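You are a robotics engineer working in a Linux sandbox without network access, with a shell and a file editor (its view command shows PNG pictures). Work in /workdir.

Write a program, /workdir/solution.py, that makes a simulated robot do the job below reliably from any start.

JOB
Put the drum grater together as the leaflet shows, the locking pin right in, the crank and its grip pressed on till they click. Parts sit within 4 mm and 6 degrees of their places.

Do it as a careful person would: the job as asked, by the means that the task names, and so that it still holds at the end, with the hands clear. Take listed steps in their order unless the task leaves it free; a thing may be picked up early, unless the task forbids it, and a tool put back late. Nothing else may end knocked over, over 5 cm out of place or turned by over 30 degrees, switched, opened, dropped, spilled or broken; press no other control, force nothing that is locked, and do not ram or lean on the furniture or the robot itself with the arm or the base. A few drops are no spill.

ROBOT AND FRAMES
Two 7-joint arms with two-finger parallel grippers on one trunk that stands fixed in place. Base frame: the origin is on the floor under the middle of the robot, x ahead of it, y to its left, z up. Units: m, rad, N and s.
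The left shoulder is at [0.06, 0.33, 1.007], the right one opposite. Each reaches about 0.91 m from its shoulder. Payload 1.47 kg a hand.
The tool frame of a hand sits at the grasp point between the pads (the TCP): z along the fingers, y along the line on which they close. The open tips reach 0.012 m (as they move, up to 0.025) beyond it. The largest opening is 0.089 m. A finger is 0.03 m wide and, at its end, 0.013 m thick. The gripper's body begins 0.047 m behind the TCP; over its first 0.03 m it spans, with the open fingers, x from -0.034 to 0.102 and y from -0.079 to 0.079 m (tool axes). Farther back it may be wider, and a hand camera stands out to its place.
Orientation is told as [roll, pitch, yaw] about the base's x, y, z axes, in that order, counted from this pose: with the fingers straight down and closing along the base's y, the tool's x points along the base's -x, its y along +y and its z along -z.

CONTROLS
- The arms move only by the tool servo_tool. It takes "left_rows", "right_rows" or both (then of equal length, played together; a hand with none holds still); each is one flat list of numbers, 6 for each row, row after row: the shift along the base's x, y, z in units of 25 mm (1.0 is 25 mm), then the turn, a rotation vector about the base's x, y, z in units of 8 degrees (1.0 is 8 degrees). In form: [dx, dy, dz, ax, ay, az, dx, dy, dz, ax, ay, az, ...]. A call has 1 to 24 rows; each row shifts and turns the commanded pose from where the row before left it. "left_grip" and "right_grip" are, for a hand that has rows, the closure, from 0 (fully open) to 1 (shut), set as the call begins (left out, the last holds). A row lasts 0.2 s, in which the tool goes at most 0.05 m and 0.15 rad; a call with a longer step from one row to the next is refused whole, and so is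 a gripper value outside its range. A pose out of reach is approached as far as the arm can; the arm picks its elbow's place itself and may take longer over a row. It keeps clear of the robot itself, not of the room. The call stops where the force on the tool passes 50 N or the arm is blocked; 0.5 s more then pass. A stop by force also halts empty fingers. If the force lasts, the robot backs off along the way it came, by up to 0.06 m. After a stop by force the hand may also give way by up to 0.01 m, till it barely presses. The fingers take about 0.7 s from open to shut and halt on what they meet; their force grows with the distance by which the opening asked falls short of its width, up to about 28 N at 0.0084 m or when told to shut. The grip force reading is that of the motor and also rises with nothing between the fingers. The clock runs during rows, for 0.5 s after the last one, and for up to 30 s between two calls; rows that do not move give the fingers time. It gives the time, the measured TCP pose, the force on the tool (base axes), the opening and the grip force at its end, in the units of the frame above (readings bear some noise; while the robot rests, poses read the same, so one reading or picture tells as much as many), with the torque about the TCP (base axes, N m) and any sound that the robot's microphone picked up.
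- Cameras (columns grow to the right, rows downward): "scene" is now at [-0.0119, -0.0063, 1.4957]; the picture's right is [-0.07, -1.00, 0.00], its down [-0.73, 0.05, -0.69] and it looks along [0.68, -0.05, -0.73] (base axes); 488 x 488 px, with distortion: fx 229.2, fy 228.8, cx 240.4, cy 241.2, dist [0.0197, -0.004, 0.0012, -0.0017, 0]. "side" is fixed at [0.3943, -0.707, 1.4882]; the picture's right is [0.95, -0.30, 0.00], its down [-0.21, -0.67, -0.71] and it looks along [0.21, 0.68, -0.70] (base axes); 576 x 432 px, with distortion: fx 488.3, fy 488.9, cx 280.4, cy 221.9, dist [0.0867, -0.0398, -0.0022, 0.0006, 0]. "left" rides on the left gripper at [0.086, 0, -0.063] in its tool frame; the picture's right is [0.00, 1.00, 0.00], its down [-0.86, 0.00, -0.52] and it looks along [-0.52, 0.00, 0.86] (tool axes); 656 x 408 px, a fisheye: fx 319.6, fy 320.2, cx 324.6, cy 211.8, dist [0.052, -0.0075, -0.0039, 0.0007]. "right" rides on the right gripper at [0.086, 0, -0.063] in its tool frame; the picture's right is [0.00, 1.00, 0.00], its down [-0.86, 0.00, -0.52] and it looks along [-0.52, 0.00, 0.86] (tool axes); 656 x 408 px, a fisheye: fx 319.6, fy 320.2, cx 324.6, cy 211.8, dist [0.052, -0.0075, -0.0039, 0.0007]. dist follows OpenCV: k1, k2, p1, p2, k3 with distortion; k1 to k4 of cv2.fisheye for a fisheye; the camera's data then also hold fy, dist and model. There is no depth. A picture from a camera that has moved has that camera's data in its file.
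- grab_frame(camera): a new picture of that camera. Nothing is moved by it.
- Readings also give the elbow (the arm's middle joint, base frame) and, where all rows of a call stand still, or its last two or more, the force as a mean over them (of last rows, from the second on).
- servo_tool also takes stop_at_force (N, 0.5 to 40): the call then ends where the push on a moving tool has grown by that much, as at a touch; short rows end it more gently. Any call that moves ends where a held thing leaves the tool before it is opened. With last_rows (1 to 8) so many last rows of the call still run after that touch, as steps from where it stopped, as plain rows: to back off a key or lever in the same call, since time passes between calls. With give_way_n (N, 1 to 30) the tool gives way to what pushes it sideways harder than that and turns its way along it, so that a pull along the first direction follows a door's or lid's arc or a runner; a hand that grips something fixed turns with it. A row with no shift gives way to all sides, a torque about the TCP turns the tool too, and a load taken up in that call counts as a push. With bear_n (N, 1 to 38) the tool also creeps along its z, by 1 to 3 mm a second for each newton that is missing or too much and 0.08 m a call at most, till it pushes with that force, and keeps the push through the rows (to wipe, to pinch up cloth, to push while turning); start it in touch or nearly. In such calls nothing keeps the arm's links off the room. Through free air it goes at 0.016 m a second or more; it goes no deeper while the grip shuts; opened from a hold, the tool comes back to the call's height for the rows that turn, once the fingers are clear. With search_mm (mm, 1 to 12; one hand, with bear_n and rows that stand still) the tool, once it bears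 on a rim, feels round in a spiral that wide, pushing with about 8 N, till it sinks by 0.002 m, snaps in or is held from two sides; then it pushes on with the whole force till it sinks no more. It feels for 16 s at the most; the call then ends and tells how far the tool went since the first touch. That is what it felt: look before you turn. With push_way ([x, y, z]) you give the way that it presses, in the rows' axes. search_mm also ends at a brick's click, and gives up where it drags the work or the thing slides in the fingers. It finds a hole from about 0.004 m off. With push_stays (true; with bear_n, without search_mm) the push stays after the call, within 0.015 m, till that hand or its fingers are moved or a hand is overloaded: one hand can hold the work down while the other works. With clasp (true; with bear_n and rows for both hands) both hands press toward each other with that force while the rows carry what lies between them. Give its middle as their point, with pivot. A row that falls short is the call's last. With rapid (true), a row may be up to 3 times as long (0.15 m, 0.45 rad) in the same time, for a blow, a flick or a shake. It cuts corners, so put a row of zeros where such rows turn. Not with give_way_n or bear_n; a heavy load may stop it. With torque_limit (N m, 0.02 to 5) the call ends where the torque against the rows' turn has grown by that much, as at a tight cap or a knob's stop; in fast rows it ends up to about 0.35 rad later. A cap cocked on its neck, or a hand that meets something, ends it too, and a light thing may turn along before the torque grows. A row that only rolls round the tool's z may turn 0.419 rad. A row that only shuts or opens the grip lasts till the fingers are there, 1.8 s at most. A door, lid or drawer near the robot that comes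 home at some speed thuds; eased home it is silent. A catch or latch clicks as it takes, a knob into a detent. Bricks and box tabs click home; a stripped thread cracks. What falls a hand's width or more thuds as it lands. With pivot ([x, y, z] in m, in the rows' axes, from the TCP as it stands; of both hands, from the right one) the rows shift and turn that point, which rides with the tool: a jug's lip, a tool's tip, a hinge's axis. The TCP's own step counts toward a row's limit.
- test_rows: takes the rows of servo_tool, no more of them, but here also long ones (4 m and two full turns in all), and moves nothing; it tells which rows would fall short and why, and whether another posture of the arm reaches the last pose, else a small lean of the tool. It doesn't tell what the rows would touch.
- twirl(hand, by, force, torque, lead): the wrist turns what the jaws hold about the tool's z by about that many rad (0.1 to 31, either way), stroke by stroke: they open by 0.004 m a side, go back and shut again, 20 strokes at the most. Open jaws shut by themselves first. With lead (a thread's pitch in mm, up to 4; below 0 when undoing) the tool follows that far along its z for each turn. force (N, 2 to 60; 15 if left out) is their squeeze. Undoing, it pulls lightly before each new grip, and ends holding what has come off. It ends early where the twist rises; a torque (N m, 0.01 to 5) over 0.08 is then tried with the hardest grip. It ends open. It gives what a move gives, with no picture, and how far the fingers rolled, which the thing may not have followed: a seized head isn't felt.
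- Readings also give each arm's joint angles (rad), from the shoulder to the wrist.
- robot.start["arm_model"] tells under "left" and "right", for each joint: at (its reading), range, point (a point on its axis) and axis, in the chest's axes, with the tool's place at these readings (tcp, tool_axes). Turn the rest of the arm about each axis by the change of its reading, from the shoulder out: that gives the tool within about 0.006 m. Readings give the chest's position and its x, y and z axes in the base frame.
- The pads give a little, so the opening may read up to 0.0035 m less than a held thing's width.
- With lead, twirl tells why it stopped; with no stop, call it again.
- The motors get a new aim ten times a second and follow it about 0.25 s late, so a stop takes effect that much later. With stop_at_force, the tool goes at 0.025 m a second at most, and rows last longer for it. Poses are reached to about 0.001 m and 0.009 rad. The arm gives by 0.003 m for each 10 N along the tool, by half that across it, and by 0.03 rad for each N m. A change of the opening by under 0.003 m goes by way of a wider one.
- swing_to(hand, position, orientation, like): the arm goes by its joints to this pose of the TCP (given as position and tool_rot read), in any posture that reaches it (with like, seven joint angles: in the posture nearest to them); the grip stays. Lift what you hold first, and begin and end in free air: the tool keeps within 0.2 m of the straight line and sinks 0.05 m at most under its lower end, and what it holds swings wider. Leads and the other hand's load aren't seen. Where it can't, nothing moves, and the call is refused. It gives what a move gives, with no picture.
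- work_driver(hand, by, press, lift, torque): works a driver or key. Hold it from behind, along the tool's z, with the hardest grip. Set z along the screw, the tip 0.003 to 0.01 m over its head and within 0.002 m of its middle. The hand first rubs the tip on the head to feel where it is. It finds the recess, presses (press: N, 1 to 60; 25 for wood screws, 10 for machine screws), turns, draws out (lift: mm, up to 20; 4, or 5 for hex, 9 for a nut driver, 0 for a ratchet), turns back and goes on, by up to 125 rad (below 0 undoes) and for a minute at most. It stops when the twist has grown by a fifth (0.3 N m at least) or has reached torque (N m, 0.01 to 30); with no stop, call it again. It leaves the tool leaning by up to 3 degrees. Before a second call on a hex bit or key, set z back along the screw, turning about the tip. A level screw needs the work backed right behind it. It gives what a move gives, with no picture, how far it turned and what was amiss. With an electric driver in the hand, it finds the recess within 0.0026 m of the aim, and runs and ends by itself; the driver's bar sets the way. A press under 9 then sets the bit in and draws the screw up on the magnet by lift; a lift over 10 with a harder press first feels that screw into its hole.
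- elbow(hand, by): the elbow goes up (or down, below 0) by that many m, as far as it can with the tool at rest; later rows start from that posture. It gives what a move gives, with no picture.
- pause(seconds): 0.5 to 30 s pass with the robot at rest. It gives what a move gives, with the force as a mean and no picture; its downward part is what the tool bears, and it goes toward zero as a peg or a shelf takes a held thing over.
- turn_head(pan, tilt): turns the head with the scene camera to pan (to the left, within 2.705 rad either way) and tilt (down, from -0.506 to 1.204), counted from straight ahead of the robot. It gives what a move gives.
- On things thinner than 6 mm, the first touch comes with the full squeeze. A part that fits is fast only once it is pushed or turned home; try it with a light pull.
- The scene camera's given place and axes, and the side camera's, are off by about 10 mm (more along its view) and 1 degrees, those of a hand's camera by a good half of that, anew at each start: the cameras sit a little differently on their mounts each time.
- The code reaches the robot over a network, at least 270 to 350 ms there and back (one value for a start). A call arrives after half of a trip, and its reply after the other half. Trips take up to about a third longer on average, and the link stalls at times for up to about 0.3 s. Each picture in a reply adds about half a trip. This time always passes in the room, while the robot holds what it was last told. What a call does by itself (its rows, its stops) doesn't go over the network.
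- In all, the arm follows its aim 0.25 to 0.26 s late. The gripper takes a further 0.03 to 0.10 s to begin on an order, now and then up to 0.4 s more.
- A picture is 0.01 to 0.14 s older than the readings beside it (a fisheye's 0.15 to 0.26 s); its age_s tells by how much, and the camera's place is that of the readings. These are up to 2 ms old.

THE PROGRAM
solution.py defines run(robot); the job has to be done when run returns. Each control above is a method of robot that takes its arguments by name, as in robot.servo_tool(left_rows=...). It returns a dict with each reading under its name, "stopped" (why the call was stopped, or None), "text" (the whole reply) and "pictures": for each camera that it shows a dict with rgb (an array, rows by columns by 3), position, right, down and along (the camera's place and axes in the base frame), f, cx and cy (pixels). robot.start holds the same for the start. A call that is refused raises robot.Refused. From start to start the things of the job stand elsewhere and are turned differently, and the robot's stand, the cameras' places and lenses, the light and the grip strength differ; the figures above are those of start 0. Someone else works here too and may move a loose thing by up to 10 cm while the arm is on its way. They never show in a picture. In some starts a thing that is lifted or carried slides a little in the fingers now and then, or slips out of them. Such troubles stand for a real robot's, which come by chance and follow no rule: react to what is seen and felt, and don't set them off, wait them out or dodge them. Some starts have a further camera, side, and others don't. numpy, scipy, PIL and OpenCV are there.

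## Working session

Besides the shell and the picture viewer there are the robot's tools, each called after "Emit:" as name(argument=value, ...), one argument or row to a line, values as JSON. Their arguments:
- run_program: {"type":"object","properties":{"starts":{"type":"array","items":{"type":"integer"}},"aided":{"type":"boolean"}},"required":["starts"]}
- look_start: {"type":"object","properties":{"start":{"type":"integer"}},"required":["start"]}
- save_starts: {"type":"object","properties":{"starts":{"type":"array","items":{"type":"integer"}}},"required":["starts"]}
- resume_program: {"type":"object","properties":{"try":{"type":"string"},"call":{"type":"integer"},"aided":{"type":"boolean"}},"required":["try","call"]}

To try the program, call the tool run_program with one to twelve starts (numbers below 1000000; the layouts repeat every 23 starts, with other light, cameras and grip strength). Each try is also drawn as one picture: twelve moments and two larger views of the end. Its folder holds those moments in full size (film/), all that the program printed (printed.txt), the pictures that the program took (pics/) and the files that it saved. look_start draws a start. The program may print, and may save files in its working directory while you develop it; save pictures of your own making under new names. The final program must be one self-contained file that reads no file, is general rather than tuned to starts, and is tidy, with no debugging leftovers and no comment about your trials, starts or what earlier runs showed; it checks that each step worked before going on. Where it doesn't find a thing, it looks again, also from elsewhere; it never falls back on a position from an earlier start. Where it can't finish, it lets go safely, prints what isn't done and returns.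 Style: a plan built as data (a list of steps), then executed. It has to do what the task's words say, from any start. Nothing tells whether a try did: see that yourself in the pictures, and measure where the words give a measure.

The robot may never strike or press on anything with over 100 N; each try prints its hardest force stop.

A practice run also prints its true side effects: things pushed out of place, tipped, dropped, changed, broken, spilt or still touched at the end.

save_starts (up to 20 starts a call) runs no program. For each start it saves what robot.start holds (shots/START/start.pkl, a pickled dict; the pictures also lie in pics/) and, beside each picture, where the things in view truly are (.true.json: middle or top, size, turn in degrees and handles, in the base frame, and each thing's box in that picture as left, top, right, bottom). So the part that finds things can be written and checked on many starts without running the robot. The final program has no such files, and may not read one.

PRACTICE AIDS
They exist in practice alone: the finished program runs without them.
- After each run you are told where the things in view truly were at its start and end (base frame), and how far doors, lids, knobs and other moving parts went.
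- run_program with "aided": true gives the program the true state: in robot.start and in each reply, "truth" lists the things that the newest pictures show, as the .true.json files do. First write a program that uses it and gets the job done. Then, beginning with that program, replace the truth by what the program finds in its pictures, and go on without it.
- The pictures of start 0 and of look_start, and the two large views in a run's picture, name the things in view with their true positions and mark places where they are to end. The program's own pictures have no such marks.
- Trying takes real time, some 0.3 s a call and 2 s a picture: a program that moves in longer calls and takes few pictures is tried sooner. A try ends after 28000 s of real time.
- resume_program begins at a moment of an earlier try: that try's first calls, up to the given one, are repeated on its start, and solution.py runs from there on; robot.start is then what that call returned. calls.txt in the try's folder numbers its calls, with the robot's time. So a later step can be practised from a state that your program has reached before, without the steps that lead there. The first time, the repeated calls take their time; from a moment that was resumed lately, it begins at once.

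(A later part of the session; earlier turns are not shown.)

```bash
cd /workdir; cat src/e_*.py
```

```text
# ------------------------------------------------------------------- parts

@dataclass
class Grasp:
    """The tool's pose in the part's frame. A rough grasp will do to shift the part, not to fit it."""
    pose: np.ndarray
    width: float
    opening: float
    cost: float = 0
    rough: bool = False

    def fits(self, opening):
        """Whether fingers that shut to this opening have the part between them."""
        return -GIVE < opening - self.width < (11 if self.rough else 1.2) * MM


def pinches(spots, azimuths, width, bites, tilts=range(-180, 180, 15), rolls=(0, -12, 12, -24, 24),
            place=np.eye(4), cost=0, rough=False):
    """Grasps with the pads on a spot and the tips a bite beyond it; first listed is best."""
    found = []
    for spot, azimuth, bite, tilt, roll in itertools.product(spots, azimuths, bites, tilts, rolls):
        pads = place @ tool(np.array(spot) * MM, azimuth, tilt) @ rx(roll)
        price = (cost + 0.03 * length(np.subtract(spot, spots[0])) + 0.12 * (bites[0] - bite) + 6 * (width > 75)
                 + (3 + abs(roll) / 6 if roll else 0))
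        found.append(Grasp(pads @ at(0, 0, bite - tip_depth(width * MM) / MM), width * MM,
                           min(OPEN, (width + 14 + 0.3 * abs(roll)) * MM), price, rough or roll != 0))
    return found


def rough_pinches(axis, width, bites, *spots):
    """Grasps from all round that close along one of the part's axes, to take it up after a fall."""
    across = {"x": rz(90), "y": np.eye(4), "z": rx(90)}[axis]
    return [grasp for spot in spots for grasp in pinches(
        [(0, 0, 0)], (0, 180), width, bites, rolls=(0,), place=at(*spot) @ across, cost=2, rough=True)]


def crank_pinches(side):
    """Grasps on the crank's arm as it lies on one side; to fit it, the hand keeps away from the hub."""
    spot, place, found = [(-4.8, 8.5 * side, 0)], rx(-90 * side), []
    for way in (1, -1):
        azimuth, cost = [-90 * side * way], 1 - way
        found += pinches(spot, azimuth, 12, (6,), (0,), place=place, cost=cost)
        found += pinches(spot, azimuth, 12, (5,), (15 * way,), place=place, cost=cost)
        found += pinches(spot, azimuth, 12, (4, 0), (-30, -15, 15, 30), place=place, cost=2, rough=True)
    return found


@dataclass
class Part:
    """How a part can lie, look and be held.

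    rests, falls: (turn, yaw span) of the ways it lies as laid out, and may lie after a fall;
    stages: turns in which to let go of a fallen part that one move can't stand up;
    twins: turns that leave it the same; doubles: turns that leave it nearly so;
    cores: inner points that show its colour; holes: (frame, radius) of its dark spots;
    hinge: the point that it swings about once it is fitted.
    """
    name: str
    rests: list
    grasps: list
    twins: list = field(default_factory=lambda: [np.eye(4)])
    doubles: list = ()
    falls: list = ()
    stages: list = ()
    colour: str = None
    cores: tuple = ()
    holes: tuple = ()
    hinge: np.ndarray = None

    def __post_init__(self):
        self.shape = SHAPES[self.name]
        self.rests, self.falls = ([(self.resting(turned), span) for turned, span in ways]
                                  for ways in (self.rests, self.falls))

    def bottom(self, pose):
        return apply(pose, self.shape.points)[:, 2].min()

    def resting(self, turned):
        """The part turned so, with its middle over the origin and its lowest point at height 0."""
        turned = frame(axes=turned[:3, :3])
        x, y, _ = apply(turned, self.shape.middle)
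        return shifted(turned, [-x, -y, -self.bottom(turned)])

    def twin_nearest(self, pose, other):
        """The twin that brings a pose nearest to another."""
        return min(self.twins, key=lambda twin: apart(pose @ twin, other)[1])

    def levelled(self, pose):
        """The same pose; a round part is spun to have its z axis upwards."""
        return pose @ rx(np.degrees(np.arctan2(-pose[2, 1], pose[2, 2]))) if self.twins is SPINS else pose

    @cached_property
    def tools(self):
        return np.array([grasp.pose for grasp in self.grasps])

    @cached_property
    def rough(self):
        return np.array([grasp.rough for grasp in self.grasps])

    @cached_property
    def costs(self):
        return np.array([grasp.cost for grasp in self.grasps])


UPRIGHT = np.eye(4)
HALF_TURNS = [rz(0), rz(180)]
SQUARE = (0, 90, 180, 270)
SPINS = [rx(degrees) for degrees in range(0, 360, 10)]
HUB = np.array([0, 0, 31]) * MM
KEYS = [Grasp(tool(np.array([24, 0, 45.6]) * MM, way), 0, 0) for way in SQUARE]

PARTS = {part.name: part for part in [
    Part("foot", [(UPRIGHT, 360)],
         pinches([(24, 0, 33)], SQUARE, 48, (10, 4), range(-45, 46, 15), (0,), rough=True)),
    Part("tub", [(UPRIGHT, 180)],
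         pinches([(0, 0, 42), (0, 20, 42), (0, -20, 42)], (90, 270), 56, (12, 6))
         + rough_pinches("y", 2, (7, 2), (0, 53, 42), (0, -53, 42))
         + rough_pinches("x", 55, (8,), *itertools.product([0], (38, -38), (38, 12)))
         + rough_pinches("z", 50, (8,), *itertools.product((16, -16), (40, -40), [25])),
         HALF_TURNS, falls=[(ry(92), 360), (rx(180), 180), (rx(92), 360)], stages=[ry(30), ry(-30), rx(92), rx(-92)]),
    Part("column", [(UPRIGHT, 90)],
         pinches([(0, 0, 81)], SQUARE, 30, (13, 4, 0))
         + [grasp for axis in "xy" for grasp in rough_pinches(axis, 30, (8, 2), (0, 0, 48), (0, 0, 15))],
         HALF_TURNS, [rz(90), at(0, 0, 96) @ rx(180), at(0, 0, 96) @ rx(180) @ rz(90)], [(ry(90), 180)],
         holes=[(rz(way) @ at(0, -15, 79.5) @ rx(90), 4.5) for way in (0, 180)]),
    Part("housing", [(UPRIGHT, 360)],
         pinches([(0, 0, 111), (0, 0, 115)], SQUARE, 43.6, (10, 5))
         + rough_pinches("x", 41, (8,), (0, 0, 16))
         + rough_pinches("y", 59.4, (10,), (26, 0, 66.5), (-26, 0, 66.5)),
         doubles=[rz(180), at(0, 0, 133) @ rx(180), at(0, 0, 133) @ ry(180)],
         falls=[(rx(84), 360), (rx(96), 360), (ry(90), 360)],
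         colour="teal", cores=[(30, 0, 66), (-25, 0, 80), (0, 0, 100), (0, 0, 25)]),
    Part("pin", [(UPRIGHT, 360)],
         pinches([(-26, 0, 0)], (180,), 15.6, (1.5,), (-18,), (0,))
         + pinches([(-23, 0, 0)], (0, 180), 15.6, (1.5,), (0, 18), (0,), cost=1)
         + rough_pinches("y", 15.6, (1.5,), (-23, 0, 0), (-35, 0, 0), (-12, 0, 0), (-45, 0, 0))
         + rough_pinches("y", 8, (1.5,), (16, 0, 0), (28, 0, 0), (40, 0, 0))
         + rough_pinches("x", 82, (5.5,), *itertools.product([0], (0, 5, -5, 10, -10), [0])),
         SPINS, [at(-46, 0, 0) @ rz(180)], colour="red", cores=[(-35, 0, 0), (-23, 0, 0), (-11, 0, 0)]),
    Part("drum", [(UPRIGHT, 360)],
         pinches([(-63, 0, 0)], (180,), 46.6, (13.5,), (0, -15), (0,))
         + pinches([(-15, 0, 0)], (0, 180), 46.6, (10,), range(-45, 46, 15), cost=1)
         + rough_pinches("y", 46.6, (8,), (15, 0, 0)),
         SPINS, [at(-30, 0, 0) @ rz(180)], [(ry(-90), 0)]),
    Part("crank", [(rx(90), 360), (rx(-90), 360)],
         crank_pinches(1) + crank_pinches(-1)
         + rough_pinches("z", 23.4, (0, -3), (-20, 0, 31)) + rough_pinches("z", 7.4, (0, -2), (17, 0, -31))
         + rough_pinches("y", 14, (4, 0), (-4.8, 0, 0)),
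         [about(HUB, spin) for spin in SPINS], falls=[(ry(-79), 360), (ry(107), 360)], hinge=HUB,
         colour="grey", cores=[(-5, 0, 0), (-8, 0, 31), (-5, 0, -31)]),
    Part("grip", [(UPRIGHT, 180)],
         pinches([(5.2, 0, 0)], (0,), 23.2, (2.3,), (-15,), (0,))
         + pinches([(0, 0, 0)], (0, 180), 23.2, (2,), (0, 15), (0,), cost=1)
         + rough_pinches("y", 23.2, (0, -2), (10, 0, 0), (-10, 0, 0)) + rough_pinches("x", 38, (0, -2), (0, 0, 0)),
         SPINS, [rz(180)], [(ry(-90), 0)],
         colour="yellow", cores=[(0, 0, 0), (10, 0, 0), (-8, 0, 3)], holes=[(at(-19, 0, 0) @ ry(-90), 4.7)]),
    Part("hopper", [(UPRIGHT, 180)],
         pinches([(0, 0, 28), (15, 0, 28), (-15, 0, 28)], (0, 180), 58, (10, 5))
         + rough_pinches("y", 53.5, (6,), (12, 0, 6), (-12, 0, 6))
         + rough_pinches("x", 53.4, (8,), *itertools.product([0], (15, -15), (0, -5))),
         HALF_TURNS, falls=[(rx(180), 180), (rx(94.6), 360)], stages=[ry(75), ry(-75), rx(30), rx(-30)]),
    Part("pusher", [(UPRIGHT, 90)],
         pinches([(0, 0, 71)], range(0, 360, 30), 23, (10, 5))
         + [grasp for axis in "xy" for grasp in rough_pinches(axis, 34.4, (8, 2), (0, 0, 30), (0, 0, 46))]
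         + rough_pinches("z", 82, (8,), (0, 0, 41)),
         [rz(way) for way in SQUARE], falls=[(ry(90), 360)],
         colour="orange", cores=[(0, 0, 15), (0, 0, 40), (0, 0, 68)]),
]}


def tinted(part, pose, views):
    """The share of the part's core points that show its colour."""
    votes = []
    for view in views if part.colour else ():
        pixels = view.pixel(apply(pose, np.array(part.cores) * MM))
        votes.extend(view.painted(part.colour, pixels)[view.shows(pixels)])
    return np.mean(votes) if votes else 1


def hollowness(part, pose, views):
    """The evidence that dark spots lie where the part's holes should."""
    ring = np.array([rz(way)[:3, 0] for way in range(0, 360, 45)])
    total = 0
    for (place, radius), view in itertools.product(part.holes, views):
        hole = pose @ place
        sight = view.eye - hole[:3, 3]
        facing = unit(sight) @ hole[:3, 2]
        pixels = view.pixel(apply(hole, np.vstack([0.3 * ring, 1.9 * ring]) * radius * MM))
        if facing > 0.25 and view.shows(pixels).all():
            light = sample(view.light, pixels) + 1.0
            contrast = 1 - np.sort(light[:8])[:3].mean() / np.sort(light[8:])[2]
            total += (np.clip(contrast / 0.25, 0, 1) - 0.5) * facing * 12 / length(sight)
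    return total
```

```bash
cd /workdir; cat src/f_*.py src/g_*.py
```

```text
# ------------------------------------------------------------------- scene

TRAYS = ("left tray", "right tray")
SURE = 0.6
SEATED = 0.48
BELIEVABLE = 0.42
PLAUSIBLE = 0.33
LEANING = (20, 20, 8, 10, 10, 20)
LEANS = [np.eye(4)] + [tip(degrees) for tip in (rx, ry) for degrees in (20, -20, 40, -40)]
SLIDES = ([at(x, 0, z) for x, z in ((0, 0), (6, 0), (-6, 0), (0, 6), (0, -5), (0, 12))]
          + [ry(pitch) for pitch in (8, -8, 18, -18)])
SKEWS = [at(0, 0, z) @ rx(roll) @ ry(pitch) for z in (0, 6) for roll, pitch in (
    (0, 0), (8, 0), (-8, 0), (16, 0), (-16, 0), (24, 0), (-24, 0), (0, 30), (0, -30), (0, 45), (0, -45))]


def shape_of(name):
    return SHAPES[name.split()[-1]]


def nearest_views(views, point, count=5):
    showing = [view for view in views if view.shows(view.pixel(point[None]))[0]] or views
    return sorted(showing, key=lambda view: length(view.eye - point))[:count]


def merit(part, guess):
    """How well a guess bears out the part's edges and colour; nothing if there is none, or it sinks into the table."""
    if guess.pose is None or part.bottom(guess.pose) < TABLE - 5 * MM:
        return 0
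    return guess.score * (0.5 + 0.5 * min(1, tinted(part, guess.pose, guess.views) / 0.7))


class Scene:
    """Where everything is believed to be.

    poses: the things on the table; views: the pictures that showed them there; seats: the fitted parts,
    in the foot's frame; marks: the first sightings, which the cameras are calibrated on;
    handled: the parts that may no longer lie the way they were laid out; whereabouts: the poses they surely had last.
    """

    def __init__(self, mounts):
        self.mounts = mounts
        self.poses = {}
        self.views = {}
        self.seats = {}
        self.marks = {}
        self.handled = set()
        self.whereabouts = {}
        self.close_ups = Counter()
        self.footprints = []
        self.cradles = []

    def loose(self):
        return [name for name in PARTS if name in self.poses and name != "foot" and name not in self.seats]

    def pose(self, name):
        return self.poses["foot"] @ self.seats[name] if name in self.seats else self.poses[name]

    def clouds(self, skip=()):
        clouds = {name: apply(self.pose(name), shape_of(name).cloud)
                  for name in {*self.poses, *self.seats} if name not in skip}
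        return {name: cloud[cloud[:, 2] > TABLE + 2 * TRAY_FLOOR] if name in TRAYS else cloud
                for name, cloud in clouds.items()}

    def beyond_rim(self, places):
        """The distance of places from the nearest tray's rim; below 0 on a tray."""
        distances = []
        for name in TRAYS:
            pose = self.poses[name]
            outside = np.abs((places - pose[:2, 3]) @ pose[:2, :2]) - [0.111, 0.151]
            distances.append(np.linalg.norm(np.maximum(outside, 0), axis=-1) + np.minimum(outside.max(-1), 0))
        return np.min(distances, 0) - 0.017

    def floor(self, places):
        return TABLE + TRAY_FLOOR * (self.beyond_rim(places) < 0)

    def on_table(self, places):
        """How far places lie inside the hull of all that was seen standing on the table."""
        hull = cv2.convexHull(np.vstack(self.footprints).astype(np.float32))
        return np.array([cv2.pointPolygonTest(hull, (float(x), float(y)), True) for x, y in places])

    def covers(self, skip, held=()):
        """The triangles that may hide a part: the assembly's, and those of held (name, pose) pairs."""
        pairs = [(name, self.pose(name)) for name in ("foot", *self.seats) if name not in skip] + list(held)
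        return np.vstack([apply(pose, SHAPES[name].triangles) for name, pose in pairs if not SHAPES[name].clear]
                         + [np.zeros((0, 3, 3))])

    def take_in(self, views):
        """Finds the trays, the leaflet and the foot, and calibrates the cameras on them."""
        atlas = Atlas(views, (0.3, -0.75), (1.15, 0.65), 5 * MM)
        level, ahead = np.zeros(atlas.size, int), atlas.places()[..., 0]
        trays = [pose for _, pose in atlas.match(SHAPES["tray"], UPRIGHT, 180, level, ahead < 0.95, 2)]
        behind = ahead - np.mean([pose[0, 3] for pose in trays]) - 0.24
        found = dict(zip(TRAYS, sorted(trays, key=lambda pose: -pose[1, 3])))
        found["foot"] = atlas.match(SHAPES["foot"], UPRIGHT, 360, level, behind < -0.03, 1)[0][1]
        guesses = {name: Guess(shape_of(name), pose, views) for name, pose in found.items()}
        fit(list(guesses.values()), (8, 8, 6, 4, 3, 2, 1.5), self.mounts)
        pose = atlas.match(SHAPES["leaflet"], rz(-20), 40, level, np.abs(behind) < 0.13, 1)[0][1]
        guesses["leaflet"] = Guess(SHAPES["leaflet"], pose, views)
        fit([guesses["leaflet"]], (8, 6, 4, 3, 2))
        for view in views:
            view.remask()
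        for name, guess in guesses.items():
            if guess.score < BELIEVABLE:
                raise Setback(f"the {name} was not found")
        for name, guess in guesses.items():
            self.poses[name], self.views[name] = guess.pose, views

    def calibrate(self, views):
        """Refines the cameras and all poses together, and notes the table's known extent."""
        self.marks = {name: Guess(shape_of(name), pose, nearest_views(views, pose[:3, 3], 8))
                      for name, pose in self.poses.items() if name != "leaflet"}
        fit(list(self.marks.values()), (2, 1.5, 1.1, 0.9), self.mounts)
        for name, guess in self.marks.items():
            self.poses[name] = guess.pose
            cloud = apply(guess.pose, guess.shape.cloud)
            self.footprints.append(cloud[cloud[:, 2] < TABLE + 0.015, :2])
        self.footprints.append(apply(self.poses["leaflet"], np.array([[0, -0.21, 0], [0, 0.21, 0]]))[:, :2])
        self.cradles = [self.poses[name][:2, 3] for name in ("drum", "grip") if name in self.poses]

    def recalibrate(self, name, view):
        """Adds one of a camera's first near views to the calibration, if its part has not moved yet."""
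        mark = self.marks.get(name)
        if mark and self.close_ups[view.hand] < 3 and apart(mark.pose, self.poses[name])[0] < 3 * MM:
            self.close_ups[view.hand] += 1
            mark.views.append(view)
            fit(list(self.marks.values()), (3, 2, 1.3, 0.9), self.mounts)

    def atlas(self, views, around=None, reach=0.15):
        far = self.poses["leaflet"][0, 3] + 0.1
        low, high = ((0.33, -0.72), (far, 0.66)) if around is None else (around[:2] - reach, around[:2] + reach)
        return Atlas(views, low, high, 2.5 * MM)

    def candidates(self, name, atlas, rests, lifts=(0,), count=None, margin=np.inf):
        """Poses in which the part might lie in one of these ways, best first.

        lifts: how many of the atlas's layers it may lie above the table or tray; count: poses for each way;
        margin: how far it may lie outside the table's known extent, unless it shows its colour.
        """
        part, places = PARTS[name], np.dstack([atlas.places(), np.zeros(atlas.size)])
        local = apply(inv(self.poses["leaflet"]), places)
        allowed = (local[..., 0] < 0) | (np.abs(local[..., 1]) > 0.21)
        floors = (self.beyond_rim(places[..., :2]) < 0).astype(int)
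        if part.colour:
            painted = sum(atlas.painted(part.colour, TABLE + height) > 0.3 for height in (0.012, 0.028, 0.05, 0.08))
            allowed &= cv2.dilate(painted.astype(np.uint8), np.ones((15, 15))) > 0
        if margin < np.inf and part.colour in (None, "grey"):
            allowed &= self.on_table(places[..., :2].reshape(-1, 2)).reshape(atlas.size) > -margin
        count = count or (18 if atlas.views[1:] else 6)
        found = [match for (rest, span), lift in itertools.product(rests, lifts)
                 for match in atlas.match(part.shape, rest, span, np.maximum(floors, lift), allowed, count)]
        return [pose for score, pose in sorted(found, key=lambda match: -match[0]) if score > 0]

    def best_fit(self, name, poses, views, slack=Guess.slack):
        """The best of these poses once fitted, with the part's doubles ruled in or out."""
        part = PARTS[name]

        def fitted(guesses, blurs):
            for guess in guesses:
                fit([guess], blurs)
                guess.pose = part.levelled(guess.pose)
            return sorted(guesses, key=lambda guess: -merit(part, guess))

        guesses = [Guess(part.shape, pose, nearest_views(views, apply(pose, part.shape.middle)), slack)
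                   for pose in poses]
        if not guesses:
            return Guess(part.shape, None, [])
        if slack is LEANING:
            guesses = fitted(guesses, (6, 4, 3))[:10]
        best = fitted(guesses, (4, 2.5, 1.5, 1))[0]
        lowest_allowed = part.bottom(best.pose) - 5 * MM
        doubles = [pose for pose in (best.pose @ turned for turned in part.doubles) if pose[2, 2] > -0.7
                   and 0 < part.bottom(pose) - lowest_allowed < (np.inf if slack is LEANING else 10 * MM)]
        if not doubles:
            return best
        return max(fitted([replace(best, pose=pose) for pose in (best.pose, *doubles)], (2, 1.3, 0.9, 0.9)),
                   key=lambda guess: guess.evidence + hollowness(part, guess.pose, guess.views))

    def search(self, name, atlas, poses):
        """The best pose, and its merit, for a part that lies as laid out: at one of these poses or elsewhere."""
        best = self.best_fit(name, poses + self.candidates(name, atlas, PARTS[name].rests), atlas.views)
        return best.pose, merit(PARTS[name], best)

    def search_fallen(self, name, views, poses, near):
        """The same for a part that may have fallen: it may lie flat in any way, or lean on something near."""
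        part, ways = PARTS[name], PARTS[name].rests + PARTS[name].falls
        known = [(shape_of(other), self.pose(other)) for other in {*self.poses, *self.seats} - {name}]
        blind = [view.blind_to(known) for view in views]
        poses = poses + self.candidates(name, self.atlas(blind, None if views[1:] else near), ways, margin=0.035)

        def rated(best):
            if best.pose is None:
                return None, 0
            whole = replace(best, views=nearest_views(views, best.centre), covers=self.covers(()))
            fit([whole], (2, 1.3, 1))
            far = np.clip(length((whole.centre - near)[:2]) / 0.2 - 1, 0, 1)
            return whole.pose, (merit(part, best) + merit(part, whole)) / 2 - 0.08 * far

        flat = rated(self.best_fit(name, poses, blind))
        if views[1:] and flat[1] < 0.68:
            leans = [(part.resting(lean @ way), 360) for way, _ in ways for lean in LEANS]
            poses = poses[:8] + self.candidates(name, self.atlas(blind, near), leans, range(0, 18, 3), 1, 0.035)[:70]
        else:
            poses = poses[:1]
        leaning = rated(self.best_fit(name, poses + ([flat[0]] if flat[1] > SEATED else []), blind, LEANING))
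        return leaning if leaning[1] > flat[1] + 0.03 else flat

    def find_parts(self, atlas):
        """Finds the loose parts, first those that lie as they were laid out, and gives each find's merit."""
        names = [name for name in PARTS if name != "foot" and name not in self.seats]
        before = {name: [self.poses.pop(name)] if name in self.poses else [] for name in names}
        merits = {}
        for name in names:
            self.views[name] = atlas.views
            if name not in self.handled:
                pose, belief = self.search(name, atlas, before[name])
                if belief > (SURE if self.marks else BELIEVABLE):
                    self.poses[name], self.whereabouts[name], merits[name] = pose, pose, belief
        for name in sorted(set(names) - set(merits), key=lambda name: (not before[name], name)):
            near = self.whereabouts.get(name, self.poses["foot"])[:3, 3]
            pose, merits[name] = self.search_fallen(name, atlas.views, before[name], near) if self.marks else (None, 0)
            if merits[name] > (BELIEVABLE if PARTS[name].colour in (None, "grey") else PLAUSIBLE):
                self.poses[name] = pose
                self.handled.add(name)
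            if merits[name] > SURE:
                self.whereabouts[name] = pose
        return merits

    def lies_at(self, name, pose):
        """Whether a loose part is believed to have about this pose."""
        if name not in self.poses:
            return False
        metres, degrees = apart(pose @ PARTS[name].twin_nearest(pose, self.poses[name]), self.poses[name])
        return metres < 5 * MM and degrees < 10

    def lose(self, name, pose):
        """Forgets where a loose part lies, but not the pose that it last had."""
        self.poses.pop(name, None)
        self.whereabouts[name] = pose
        return pose

    def in_place(self, name, view):
        """The part's fit to a view where it is believed to lie, and whether that bears the belief out."""
        guess = Guess(SHAPES[name], self.poses[name], [view], slack=(1.5, 1.5, 0.01, 0.01, 0.01, 1.5))
        fit([guess], (5, 3, 2, 1.3, 1))
        return guess, merit(PARTS[name], guess) > PLAUSIBLE and apart(guess.pose, self.poses[name])[0] < 4 * MM

    def confirm(self, name, view):
        """Refines a part's pose from a near view, and tells whether it lies about where it was."""
        part, before = PARTS[name], self.poses[name]
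        still, unmoved = self.in_place(name, view)
        if not unmoved or merit(part, still) < SURE:
            finds = [self.search(name, self.atlas([view], before[:3, 3]), [still.pose])]
            if name in self.handled and not unmoved:
                finds.append(self.search_fallen(name, [view], [still.pose], before[:3, 3]))
            pose, belief = max(finds, key=lambda find: find[1])
            if belief < (PLAUSIBLE if unmoved else BELIEVABLE):
                raise Setback(f"the {name} is not where it was")
            if not unmoved or belief > merit(part, still) + 0.1:
                self.poses[name], self.views[name] = pose, [view]
                return False
        self.recalibrate(name, view)
        self.views[name] = self.views[name] + [view]
        slack = LEANING if name in self.handled and self.views[name][4:] else Guess.slack
        self.poses[name] = self.best_fit(name, [before], self.views[name], slack).pose
        return apart(self.poses[name], before)[1] < 15

    def fit_held(self, name, hold, view):
        """The part's pose in the tool frame, and the fit's merit; it may have slid between the pads."""
        part = PARTS[name]
        pads = np.array([0, 0, tip_depth(view.opening) - 0.012])

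        def fitted(slides, slack):
            guesses = [Guess(part.shape, view.tool @ about(pads, slide) @ hold, [view], slack, view.tool[:3, :3],
                             pivot=apply(inv(hold), pads)) for slide in slides]
            fit(guesses, (6, 4, 3, 2, 1.3, 1))
            return max(guesses, key=lambda guess: guess.score)

        best = fitted(SLIDES[:1], (1.5, 0.5, 0.6, 0.7, 1.5, 1))
        for slides, slack in ((SLIDES, (2, 0.5, 2, 0.7, 2, 1)), (SKEWS, (3, 3, 3, 3, 3, 3))):
            if slides is SLIDES or best.score < 0.5:
                rival = fitted(slides, slack)
                best = rival if rival.score > best.score + 0.05 else best
        return inv(view.tool) @ best.pose, merit(part, best)

    def refit_foot(self, view):
        """Finds the foot again after it was slid to about where it is believed to be."""
        near = [self.poses["foot"] @ about([0.024, 0, 0], rz(yaw)) for yaw in (0, -6, 6)]
        guesses = [Guess(SHAPES["foot"], pose, [view]) for pose in near]
        fit(guesses, (8, 6, 4, 3, 2, 1.3, 1))
        best = max(guesses, key=lambda guess: guess.score)
        if best.score < BELIEVABLE:
            raise Setback("the foot is not where it was slid to")
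        self.poses["foot"], self.views["foot"] = best.pose, [view]

    def fit_assembly(self, views, held=(), skip=(), starts=None, slack=(2, 2, 0.01, 0.01, 0.01, 1)):
        """Refines the foot's pose from the foot and all that is on it, and tells whether they show."""
        members = {"foot": np.eye(4), **self.seats}
        shape = Shape(*[apply(seat, rings) for name, seat in members.items() for rings in SHAPES[name].lofts
                        if name not in skip and not SHAPES[name].clear], step=3.5 * MM)
        guesses = [Guess(shape, pose, views, slack, covers=self.covers(members, held))
                   for pose in starts or [self.poses["foot"]]]
        fit(guesses, (5, 3, 2, 1.3, 1))
        best = max(guesses, key=lambda guess: guess.score)
        if best.score > PLAUSIBLE:
            self.poses["foot"] = best.pose
        return best.score > PLAUSIBLE

    def find_assembly(self, atlas):
        """Searches the atlas for the foot with what is on it."""
        views = nearest_views(atlas.views, self.poses["foot"][:3, 3], 4)
        starts = [self.poses["foot"], *self.candidates("foot", atlas, PARTS["foot"].rests)[:2]]
        if not self.fit_assembly(views, starts=starts, slack=Guess.slack):
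            raise Setback("the foot was not found")
        self.views["foot"] = atlas.views

    def measure(self, name, starts, views, play, held=()):
        """The best fit of a part on the assembly, from these poses; play: its freedom in the foot's axes."""
        part, covers = PARTS[name], self.covers([name], held)
        play = play if part.hinge is None else (play[0], 0.5, 0.5, 8, 0.5, 0.5)
        guesses = [Guess(part.shape, pose, views, play, self.poses["foot"][:3, :3], covers, part.hinge)
                   for pose in starts]
        if len(guesses) > 4:
            fit(guesses, (6, 4))
            guesses = guesses[:1] + sorted(guesses[1:], key=lambda guess: -guess.score)[:3]
        fit(guesses, (4, 3, 2, 1.3, 1))
        return max(guesses, key=lambda guess: guess.score + 0.03 * (guess is guesses[0]))

    def seat(self, step):
        return self.pose(step.on) @ step.seat if step.on in self.seats else self.poses["foot"] @ step.home

    def way(self, step):
        return self.poses["foot"][:3, :3] @ step.way

    def sight_seat(self, step, view, held):
        """Where a view shows the step's seat to be, going by the part that it is on, which may lean."""
        if not self.fit_assembly([view], held):
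            raise Setback("the foot is not where it was")
        base = self.measure(step.on, [self.pose(step.on)], [view], (1.2, 1.2, 0.01, 0.2, 0.2, 1.5), held)
        return base.pose @ step.seat if base.score > BELIEVABLE else self.seat(step)

    def sight_part(self, step, views):
        """The pose that fits a part best in its seat or on the way in, how far off it is, and its merit."""
        name, part = step.part, PARTS[step.part]
        self.fit_assembly(views, [(name, self.seat(step))] * (part.hinge is None), [name])
        seat = self.seat(step)
        starts = [shifted(seat, -self.way(step) * back * MM) for back in range(0, int(step.mouth) + 1, 5)]
        if part.hinge is not None:
            starts = [start @ twin for start in starts[:3:2] for twin in part.twins]
        best = self.measure(name, starts, views, (*np.where(step.way, 2.5, 0.8), 1.5, 1.5, 1.5))
        return best.pose, length(best.centre - replace(best, pose=seat).centre), merit(part, best)

# --------------------------------------------------------------------- rig

FINGERS_DOWN = np.diag([-1.0, 1.0, -1.0])


class Rig:
    """The robot's controls in terms of poses.

    aim: each hand's commanded pose; holds: the width that a hand has between its fingers;
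    clicked: the parts that were heard to click.
    """

    def __init__(self, robot):
        self.robot, self.reading = robot, robot.start
        self.holds, self.pressed, self.clicked = {}, None, set()
        self.aim = {hand: self.pose(hand) for hand in HANDS}
        self.mounts = {hand: np.eye(4) for hand in HANDS}

    def pose(self, hand):
        turned = Rotation.from_euler("xyz", self.reading[hand + "_tool_rot"]).as_matrix()
        return frame(self.reading[hand + "_position"], turned @ FINGERS_DOWN)

    def opening(self, hand):
        return min(OPEN, max(0, self.reading[hand + "_grip_width"]))

    def twist(self, hand):
        return np.degrees(self.reading[hand + "_joint angles"][6])

    def force(self, hand):
        return np.array(self.reading[hand + "_ft_force"])

    def call(self, control, **arguments):
        """Runs a control, and tells whether it was stopped early."""
        try:
            self.reading = getattr(self.robot, control)(**arguments)
        except self.robot.Refused as refusal:
            raise Setback(f"{control} was refused: {refusal}") from None
        if any(text.startswith("heard") and ("snap" in text or "click" in text)
               for text in self.reading["text"].splitlines()):
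            self.clicked.add(self.pressed)
        return self.reading["stopped"]

    def listen_for(self, name):
        """From now on a click is taken to be this part's."""
        self.pressed = name
        self.clicked.discard(name)

    def rows(self, hand, poses):
        return [float(value) for before, after in zip([self.aim[hand], *poses], poses)
                for value in np.r_[(after - before)[:3, 3] / 0.025, rotvec(after @ inv(before)) / np.radians(8)]]

    def follow(self, paths, opening=None, **options):
        """Plays a path for each given hand together, and tells why they stopped, if they did."""
        count = max(len(poses) for poses in paths.values())
        paths = {hand: [*poses, *[poses[-1]] * (count - len(poses))] for hand, poses in paths.items()}
        if opening is not None:
            options.update({hand + "_grip": float(np.clip(1 - opening / OPEN, 0, 1)) for hand in paths})
        for first in range(0, count, 24):
            piece = {hand: poses[first:first + 24] for hand, poses in paths.items()}
            stopped = self.call("servo_tool", **{hand + "_rows": self.rows(hand, piece[hand]) for hand in piece},
                                **options)
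            yielding = stopped or "bear_n" in options or "give_way_n" in options
            for hand in HANDS if stopped else piece:
                self.aim[hand] = self.pose(hand) if yielding else piece[hand][-1]
            self.check_holds()
            if stopped:
                return stopped
        return None

    def check_holds(self):
        for hand, width in self.holds.items():
            left = f"({hand} hand): the held thing left" in str(self.reading["stopped"])
            if left or self.opening(hand) < width - GIVE:
                del self.holds[hand]
                raise Setback(f"the part slipped in the {hand} hand")

    def go(self, hand, goal, step=0.02, **options):
        return self.follow({hand: line(self.aim[hand], goal, step)}, **options)

    def stay(self, hand, rows=1, **options):
        return self.follow({hand: [self.aim[hand]] * rows}, **options)

    def reaches(self, hand, poses):
        picked = np.unique(np.linspace(0, len(poses) - 1, 24).round().astype(int))
        try:
            reply = self.robot.test_rows(**{hand + "_rows": self.rows(hand, [poses[i] for i in picked])})
        except self.robot.Refused:
            return False
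        return "fall short" not in reply["text"]

    def raise_elbow(self, hand):
        """Lifts an elbow that has drifted aside, so that the arm stays above what stands beside the robot."""
        _, lean, swivel = self.reading[hand + "_joint angles"][:3]
        if abs(swivel) > 0.7 or abs(np.sin(lean) * np.sin(swivel)) > 0.12:
            self.call("elbow", hand=hand, by=0.3)

    def wound(self, hand):
        return abs(self.reading[hand + "_joint angles"][2]) > 1.6

    def unwind(self, hand, pose):
        """Takes the pose by the joints, in the arm's plain elbow-up posture, if there is a way."""
        angles = Rotation.from_matrix(pose[:3, :3] @ FINGERS_DOWN).as_euler("xyz")
        with suppress(Setback):
            self.call("swing_to", hand=hand, position=pose[:3, 3].tolist(), orientation=angles.tolist(),
                      like=[0, 0, 0, 1.87, 0, 1.27, float(np.radians(wrist(hand, pose)[1]))])
        self.aim[hand] = self.pose(hand)

    def look(self, *hands):
        """A view from each given hand, once the arms have settled."""
        self.call("pause", seconds=0.5)
        self.check_holds()
        views = []
        for hand in hands:
            self.aim[hand] = self.pose(hand)
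            views.append(self.view(hand, self.robot.grab_frame(camera=hand)))
        return views

    def view(self, hand, reply):
        return View(reply["pictures"][hand], hand, self.pose(hand), self.opening(hand), self.mounts)
```

```bash
cd /workdir; cat src/h_*.py
```

```text
# ----------------------------------------------------------------- planner

STANDOFF = 65
LIFT = 0.02
FINGERTIPS = np.array([tool(UP * abs(tilt) * 0.25 * MM, azimuth, tilt) @ frame(-UP * tip_depth(0))
                       for azimuth in SQUARE for tilt in (0, 25, -25)])


@dataclass
class Move:
    """A hand's way of taking a part to a target; entry leads from there back to where it lines up.

    final: the target is the part's seat; tips: the part will tip over from there into a rest;
    shove: the part is not taken up, but pushed there with the shut fingers.
    """
    part: str
    hand: str
    grasp: Grasp
    target: np.ndarray
    entry: np.ndarray
    cost: float = 0
    blockers: set = frozenset()
    sweep: list = ()
    final: bool = False
    tips: bool = False
    shove: bool = False


def backed(poses, millimetres):
    return poses @ at(0, 0, -millimetres)


def hindrance(blockers):
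    """The price of moving things out of the way first; it is higher for those that may roll."""
    return sum(15 if PARTS[name].twins is SPINS else 6 for name in blockers)


def worst_strain(hand, *poses):
    return np.max([strain(hand, each) for each in poses], 0)


def cheapest(costs, count):
    return np.argsort(costs)[:min(count, np.isfinite(costs).sum())]


def prospects(part, poses, goals, hands, final):
    """About what it costs to take a part on from each of these poses to the best of the goals."""
    best = np.full(len(poses), np.inf)
    for hand in hands:
        costs = np.where(part.rough & final, np.inf, part.costs + strain(hand, goals[:, None] @ part.tools).min(0))
        usable = cheapest(costs + tilt_cost(part.tools[:, :3, 2] @ poses[0, 2, :3]), 40)
        picks = poses[:, None] @ part.tools[usable]
        costs = costs[usable] + worst_strain(hand, picks, backed(picks, STANDOFF))
        best = np.minimum(best, costs.min(1, initial=np.inf))
    return best


class Planner:
    """Chooses hands, grasps, spots and routes that are in reach and clear of everything."""

    def __init__(self, scene):
        self.scene = scene
        self.failures = Counter()

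    def hits(self, sweep, clouds, close=()):
        """The things that a sweep comes too near; those named close may be passed narrowly."""
        def margin(name):
            return MM * (1.2 if name in close else 15 if name == "leaflet" else 3 if name in TRAYS else 6)
        return {name for name, cloud in clouds.items() if gap(sweep, cloud, margin(name)) < margin(name)}

    def scrapes(self, hand, pose, width):
        return lowest(arm_sweep(hand, [pose], width))[0] < self.scene.floor(pose[:2, 3]) + MM

    def pick_sweep(self, hand, pose, grasp):
        return (arm_sweep(hand, [backed(pose, back) for back in (STANDOFF, 40, 20, 0)], grasp.opening)
                + arm_sweep(hand, [shifted(pose, UP * LIFT)], grasp.width))

    def choose(self, name, pose, targets, prices, entry, hands=HANDS, fixed=(), accept=None, final=False):
        """The cheapest move of a part from a pose to one of the targets."""
        part, scene = PARTS[name], self.scene
        clouds, assembly = scene.clouds(skip=[name]), ["foot", *scene.seats]
        movable = set(scene.loose()) - {name, *fixed}
        grasps, picks, options = part.grasps, pose @ part.tools, []
        for hand in hands:
            costs = part.costs + worst_strain(hand, picks, backed(picks, STANDOFF), shifted(picks, UP * LIFT))
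            costs += [4 * self.failures[hand, id(grasp)] for grasp in grasps]
            costs[part.rough & final] = np.inf
            usable = cheapest(costs + tilt_cost(targets[:, 2, :3] @ part.tools[:, :3, 2].T).min(0), 150)
            places = targets @ part.tools[usable, None]
            twists = np.abs(wrist(hand, places)[1] - wrist(hand, picks[usable, None])[1])
            total = (costs[usable, None] + prices + 0.003 * twists
                     + worst_strain(hand, places, shifted(places, entry), backed(places, 40)))
            options += [(total[g, t], hand, usable[g], t) for g in range(len(usable)) for t in cheapest(total[g], 60)]

        @cache
        def picking(hand, g):
            sweep = self.pick_sweep(hand, picks[g], grasps[g])
            closing = arm_sweep(hand, [picks[g]], grasps[g].width + (12 if grasps[g].rough else 4) * MM)
            if (self.scrapes(hand, picks[g], grasps[g].width)
                    or gap(sweep[:2] + closing, apply(pose, part.shape.cloud)) < MM):
                return {name}, []
            return self.hits(sweep, clouds, close=assembly), sweep

        best, tried, refused = None, 0, set()
        for cost, hand, g, t in sorted(options):
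            if (best and cost >= best.cost) or tried > 400:
                break
            blockers, sweep = picking(hand, g)
            place = targets[t] @ grasps[g].pose
            if t in refused or not blockers <= movable or (best and cost + hindrance(blockers) >= best.cost):
                continue
            tried += 1
            way_in = [shifted(place, entry * share) for share in (0, 0.2, 0.45, 0.7, 1)]
            way_in += [shifted(way_in[-1], UP * 0.04), backed(place, 20), backed(place, 45)]
            arm = arm_sweep(hand, way_in, grasps[g].width + MM)
            load = part_sweep(part.shape, np.array(way_in[:6]) @ inv(grasps[g].pose))
            blockers = (blockers | self.hits(arm, clouds, close=assembly)
                        | self.hits(load, {other: clouds[other] for other in scene.loose() if other != name}))
            if (not blockers <= movable or (best and cost + hindrance(blockers) >= best.cost)
                    or self.scrapes(hand, place, grasps[g].width)):
                continue
            if accept and not accept(targets[t]):
                refused.add(t)
                tried += 5
                continue
            best = Move(name, hand, grasps[g], targets[t], entry, cost + hindrance(blockers), blockers,
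                        sweep + arm + load, final)
        return best

    def to_seat(self, step, pose, twins=None):
        """The move that takes a part from this pose straight to its seat."""
        targets = self.scene.seat(step) @ np.array(twins or PARTS[step.part].twins)
        return self.choose(step.part, pose, targets, 0, -self.scene.way(step) * step.run * MM, step.hands, final=True)

    def spots(self, name, pose, rest, keep_out, tips):
        """Free poses on the table or a tray for a part, with a price for each; what rolls is best kept on a tray."""
        scene = self.scene
        cloud = apply(rest, SHAPES[name].cloud)
        spread = np.hypot(cloud[:, 0], cloud[:, 1])
        base = spread[cloud[:, 2] < 0.012].max() + 0.03 * tips
        places = np.mgrid[0.42:0.8:0.025, -0.55:0.56:0.025].reshape(2, -1).T
        taken = [points[:, :2] for points in scene.clouds(skip=[name, *TRAYS]).values()]
        room = cKDTree(np.vstack(taken + scene.cradles)).query(places)[0] - spread.max()
        prices = (2 * np.maximum(1 - room / 0.09, 0) ** 2 + 8 * np.maximum(places[:, 0] - 0.62, 0)
                  + 2 * np.linalg.norm(places - pose[:2, 3], axis=1)
                  + 2 * (PARTS[name].twins is SPINS) * (scene.beyond_rim(places) > 0))
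        free = (room > 0.02) & (np.abs(scene.beyond_rim(places)) > base + 0.008) & (scene.on_table(places) > base)
        outline = np.vstack([apply(rz(yaw), cloud[::7]) for yaw in range(0, 360, 45)])
        found = []
        for i in sorted(np.flatnonzero(free), key=prices.__getitem__):
            spot = np.r_[places[i], scene.floor(places[i])]
            if len(found) < 50 and all(length(spot - other) > 0.025 + len(found) * MM for other, _ in found) \
                    and gap(keep_out, outline + spot) > 0.015:
                found.append((spot, prices[i]))
        return [(frame(spot) @ rz(yaw) @ rest, price) for spot, price in found for yaw in range(0, 360, 30)]

    def to_spot(self, name, pose, turned, keep_out=(), tips=False, onward=None, **options):
        """The move that takes a part from this pose and sets it down somewhere free, turned so.

        onward: the goals that it is to go on to from there, the hands for that, and whether that is final.
        """
        spots = self.spots(name, pose, PARTS[name].resting(turned), keep_out, tips)
        if not spots:
            return None
        targets, prices = (np.array(column) for column in zip(*spots))
        if onward:
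            prices += prospects(PARTS[name], targets, *onward)
        move = self.choose(name, pose, targets, prices, UP * 0.025, **options)
        return move and replace(move, tips=tips)

    def righting(self, name, pose):
        """The move that stands a fallen part up, or brings it a stage nearer to that."""
        part = PARTS[name]
        for turns, tips in (([rest for rest, _ in part.rests], False), (part.stages, True)):
            moves = [self.to_spot(name, pose, turned, tips=tips) for turned in turns
                     if 20 < angle(turned[2, :3], pose[2, :3]) < 120]
            if any(moves):
                return min(filter(None, moves), key=lambda move: move.cost)
        return None

    def pushes(self, name):
        """The pushes that give a part more room, as (price, fingertips' start, way)."""
        scene, cloud = self.scene, apply(self.scene.poses[name], SHAPES[name].cloud)
        others, middle = cKDTree(np.vstack([*scene.clouds(skip=[name]).values()])), cloud.mean(0)
        for azimuth, far in itertools.product(range(0, 360, 10), (0.04, 0.08, 0.13)):
            axes = frame(middle) @ rz(azimuth)
            way, local = axes[:3, 0] * far, apply(inv(axes), cloud)
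            room = [np.minimum(others.query(cloud + by)[0], 0.03).mean() for by in np.linspace(0 * way, way, 9)]
            inside = scene.on_table([middle[:2], (middle + way)[:2]])
            if min(room) < room[0] - 2 * MM or inside[1] < min(inside[0], 0.05):
                continue
            asides = np.linspace(local[:, 1].min() - 6 * MM, local[:, 1].max() + 6 * MM, 7)
            for aside, back, share in itertools.product(asides, (0.019, 0.027), (0.2, 0.6)):
                band = local[np.abs(local[:, 1] - aside) < 0.012]
                if len(band):
                    start = [band[:, 0].min() - back, aside, band[:, 2].min() + share * np.ptp(band[:, 2])]
                    price = 400 * (room[0] - room[-1]) + 10 * far + 40 * abs(aside) + 50 * back + share
                    yield price, axes @ frame(start), way

    def shoving(self, *names):
        """The move that pushes one of these parts, which no grasp suits, further into the open."""
        scene, options = self.scene, []
        for name, hand in itertools.product(names, HANDS):
            for price, tips, way in self.pushes(name):
                starts = tips @ FINGERTIPS
                costs = price + worst_strain(hand, backed(starts, STANDOFF), starts, shifted(starts, way))
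                options += [(costs[i], name, hand, starts[i], way) for i in cheapest(costs, len(costs))]
        for cost, name, hand, start, way in sorted(options, key=lambda option: option[0])[:8000]:
            pose, end = scene.poses[name], shifted(start, way)
            sweep = (arm_sweep(hand, [backed(start, STANDOFF)], OPEN)
                     + arm_sweep(hand, [backed(start, back) for back in (40, 20, 0)], 0))
            if self.scrapes(hand, start, 0) or gap(sweep, apply(pose, SHAPES[name].cloud)) < 2 * MM:
                continue
            clouds = scene.clouds(skip=[name])
            if not self.hits(sweep + arm_sweep(hand, [*line(start, end, 0.02), backed(end, 40)], 0), clouds, clouds):
                return Move(name, hand, Grasp(inv(pose) @ start, 0, OPEN), shifted(pose, way), -way, cost, shove=True)
        raise Setback(f"the {names[0]} can be neither taken nor pushed free")

    def unblocking(self, move, keep_out=(), fixed=()):
        """The move itself if nothing is in its way, else one that clears the way for it."""
        if not move.blockers:
            return move
        name, keep_out = min(move.blockers), [*keep_out, *move.sweep]
        pose = self.scene.poses[name]
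        tips = all(angle(rest[2, :3], pose[2, :3]) > 10 for rest, _ in PARTS[name].rests)
        aside = self.to_spot(name, pose, pose, keep_out, tips, fixed=[*fixed, move.part])
        if aside is None and not fixed:
            aside = self.to_spot(name, pose, pose, keep_out, tips)
        if aside is None:
            self.failures[move.hand, id(move.grasp)] += 2
            return self.shoving(name, *{move.part} - {"foot"})
        return self.unblocking(aside, keep_out, [*fixed, move.part])

    def next_move(self, step):
        """The next move towards seating a part: to its seat, or to where it can be taken anew."""
        name, part, pose = step.part, PARTS[step.part], self.scene.poses[step.part]
        move, rests = self.to_seat(step, pose), [rest for rest, _ in part.rests]

        def handy(target):
            onward = self.to_seat(step, target)
            return onward is not None and onward.cost < (5 if move else 9)

        if move is None or move.cost > 5 + 3 * bool(move.blockers):
            staged = self.to_spot(name, pose, max(rests, key=lambda rest: rest[2, :3] @ pose[2, :3]), accept=handy,
                                  onward=(self.scene.seat(step) @ np.array(part.twins), step.hands, True))
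            if staged and (move is None or staged.cost < move.cost):
                move = staged
        turns = [turned for turned in (*rests, *part.stages) if angle(turned[2, :3], pose[2, :3]) > 20]
        if move is None and turns:
            goals = np.array([frame([0.55, y, TABLE]) @ rz(yaw) @ part.resting(turned)
                              for turned in turns for y in (-0.25, 0.25) for yaw in SQUARE])
            move = self.righting(name, pose) or self.to_spot(
                name, pose, pose, onward=(goals, HANDS, False), accept=lambda target: self.righting(name, target))
        return self.unblocking(move) if move else self.shoving(name)

    def awkwardness(self, feet, steps):
        """How hard the assembly is for the arms with the foot at these poses."""
        total = np.zeros(len(feet))
        for step in steps:
            part = PARTS[step.part]
            tools = (step.home @ np.array(part.twins)[:, None] @ part.tools[part.costs == 0]).reshape(-1, 4, 4)
            tools = tools[tools[:, 2, 2] < -0.85]
            lined_up = shifted(tools, np.multiply(step.way, -step.run * MM))
            for hand in step.hands:
                cost = worst_strain(hand, *(feet[:, None] @ way for way in (tools, lined_up, backed(tools, STANDOFF))))
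                total += np.minimum(cost.min(1), 12 if len(step.hands) > 1 else 100) / len(step.hands)
        return total

    def work_spots(self, steps):
        """Poses for the foot between the trays, best first, each with its cost."""
        scene, now = self.scene, self.scene.poses["foot"]
        middle = np.mean([scene.poses[name][1, 3] for name in TRAYS])
        feet = [frame([x, middle + y, TABLE]) @ rz(yaw) for x in np.arange(0.48, 0.72, 0.02)
                for y in np.arange(-0.06, 0.061, 0.02) for yaw in (-110, -100, -90, -80, -70)]
        outline = SHAPES["foot"].lofts[0][0]
        feet = [pose for pose in feet if scene.on_table(apply(pose, outline[::3])[:, :2]).min() > -0.005
                and scene.beyond_rim(apply(pose, outline)[:, :2]).min() > 0.02]
        costs = self.awkwardness(np.array([now] + feet), steps)
        costs[0] += np.inf if abs(heading(now) + 90) > 24 else 0
        costs[1:] += [1.5 + 3 * apart(now, pose)[0] + abs(heading(pose) + 90) / 30 for pose in feet]
        costs += 10 * np.maximum(0.16 - scene.on_table([pose[:2, 3] for pose in [now] + feet]), 0)
        return sorted(zip(costs, [now] + feet), key=lambda spot: spot[0])

    def foot_move(self, steps):
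        """The move that slides the foot to a work spot, and its path; None if it stands well."""
        scene, now = self.scene, self.scene.poses["foot"]
        spots = self.work_spots(steps)
        if spots[0][1] is now:
            return None, []
        clouds, movable = scene.clouds(skip=["foot"]), set(scene.loose())
        outline, best = SHAPES["foot"].lofts[0][0], (None, [])
        for grasps in (KEYS, PARTS["foot"].grasps):
            for cost, goal in spots[:25]:
                if grasps is not KEYS:
                    goal = frame(goal[:3, 3], now[:3, :3])
                for via in (goal, frame(goal[:3, 3], now[:3, :3]), frame(now[:3, 3], goal[:3, :3])):
                    path = np.array([now] + line(now, via, 0.008, 0.08) + line(via, goal, 0.008, 0.08))
                    rims = np.vstack([apply(pose, outline) for pose in path[2:]])[:, :2]
                    if scene.beyond_rim(rims).min() < min(0.008, scene.beyond_rim(apply(now, outline)[:, :2]).min()):
                        continue
                    price = cost + 0.01 * len(path)
                    for hand, grasp in itertools.product(HANDS, grasps):
                        tools = path @ grasp.pose
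                        total = price + grasp.cost + 4 * self.failures[hand, id(grasp)] + worst_strain(
                            hand, tools, backed(tools, STANDOFF)).max()
                        if (total >= (best[0].cost if best[0] else np.inf)
                                or np.abs(np.unwrap(wrist(hand, tools)[1], period=360)).max() > 160
                                or grasps is not KEYS and gap(self.pick_sweep(hand, tools[0], grasp)[:2],
                                                              apply(now, SHAPES["foot"].cloud)) < MM):
                            continue
                        sweep = arm_sweep(hand, tools[::3], grasp.opening) + part_sweep(SHAPES["foot"], path[2::2])
                        blockers = self.hits(sweep, clouds) - set(TRAYS)
                        total += hindrance(blockers) if blockers <= movable else np.inf
                        if total < (best[0].cost if best[0] else np.inf):
                            best = Move("foot", hand, grasp, goal, UP, total, blockers, sweep, True), path
            if best[0]:
                return best
        raise Setback("the foot can't be brought within reach")

    def routes(self, hand, start, twist, goal, opening, load=None):
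        """Paths over the things on the table, the one that suits the wrist first; a load is kept low."""
        name, hold = load or (None, None)
        cloud = np.vstack([np.zeros((0, 3)), *self.scene.clouds(skip=[name]).values()])

        def sweep(poses):
            return arm_sweep(hand, poses, opening) + (part_sweep(SHAPES[name], poses @ hold) if load else [])

        overhung = gap(sweep(np.array(line(start, shifted(start, UP * 0.15), 0.02))), cloud) < 2 * MM
        lead = [start, *line(start, backed(start, 50), 0.01)] if overhung else [start]
        start, ends = lead[-1], (lead[-1][2, 3], goal[2, 3])

        def route(long_way):
            poses = np.array([start, *line(start, goal, 0.03 if load else 0.04, 0.135, long_way)])
            heights = np.full(len(poses), min(ends) if load else max(*ends, TABLE + 0.16))
            order = np.arange(len(poses))
            slope = 2 * length((goal - start)[:2, 3]) / order[-1]
            ramps = slope * np.maximum(np.abs(order - order[:, None]) - 1, 0)
            for _ in range(3):
                poses[:, 2, 3] = heights
                poses = pulled_in(hand, poses)
                rises = rise(sweep(poses), cloud, 0.013 if load else 0.02)
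                needed = np.minimum(heights + rises, max(ends) + 0.2) * (rises > 0)
                heights = np.max([heights, ends[0] - slope * order, ends[1] - slope * order[::-1],
                                  *(needed - ramps).T], 0)
                heights = np.minimum(np.maximum.accumulate(heights), np.maximum.accumulate(heights[::-1])[::-1])
            poses[:, 2, 3] = heights
            poses = [*lead[1:], *line(start, poses[0], 0.025), *poses[1:], *line(poses[-1], goal, 0.02)]
            poses = [lead[0], *pulled_in(hand, poses)]
            return [pose for before, after in zip(poses, poses[1:]) for pose in line(before, after, 0.048, 0.145)]

        short = route(False)
        twists = np.unwrap([twist, *wrist(hand, np.array(short))[1]], period=360)
        if abs(twists[-1]) < 184:
            yield short
        if abs(twists[-1]) > 165:
            yield route(True)
        if abs(twists[-1]) >= 184:
            yield short
```

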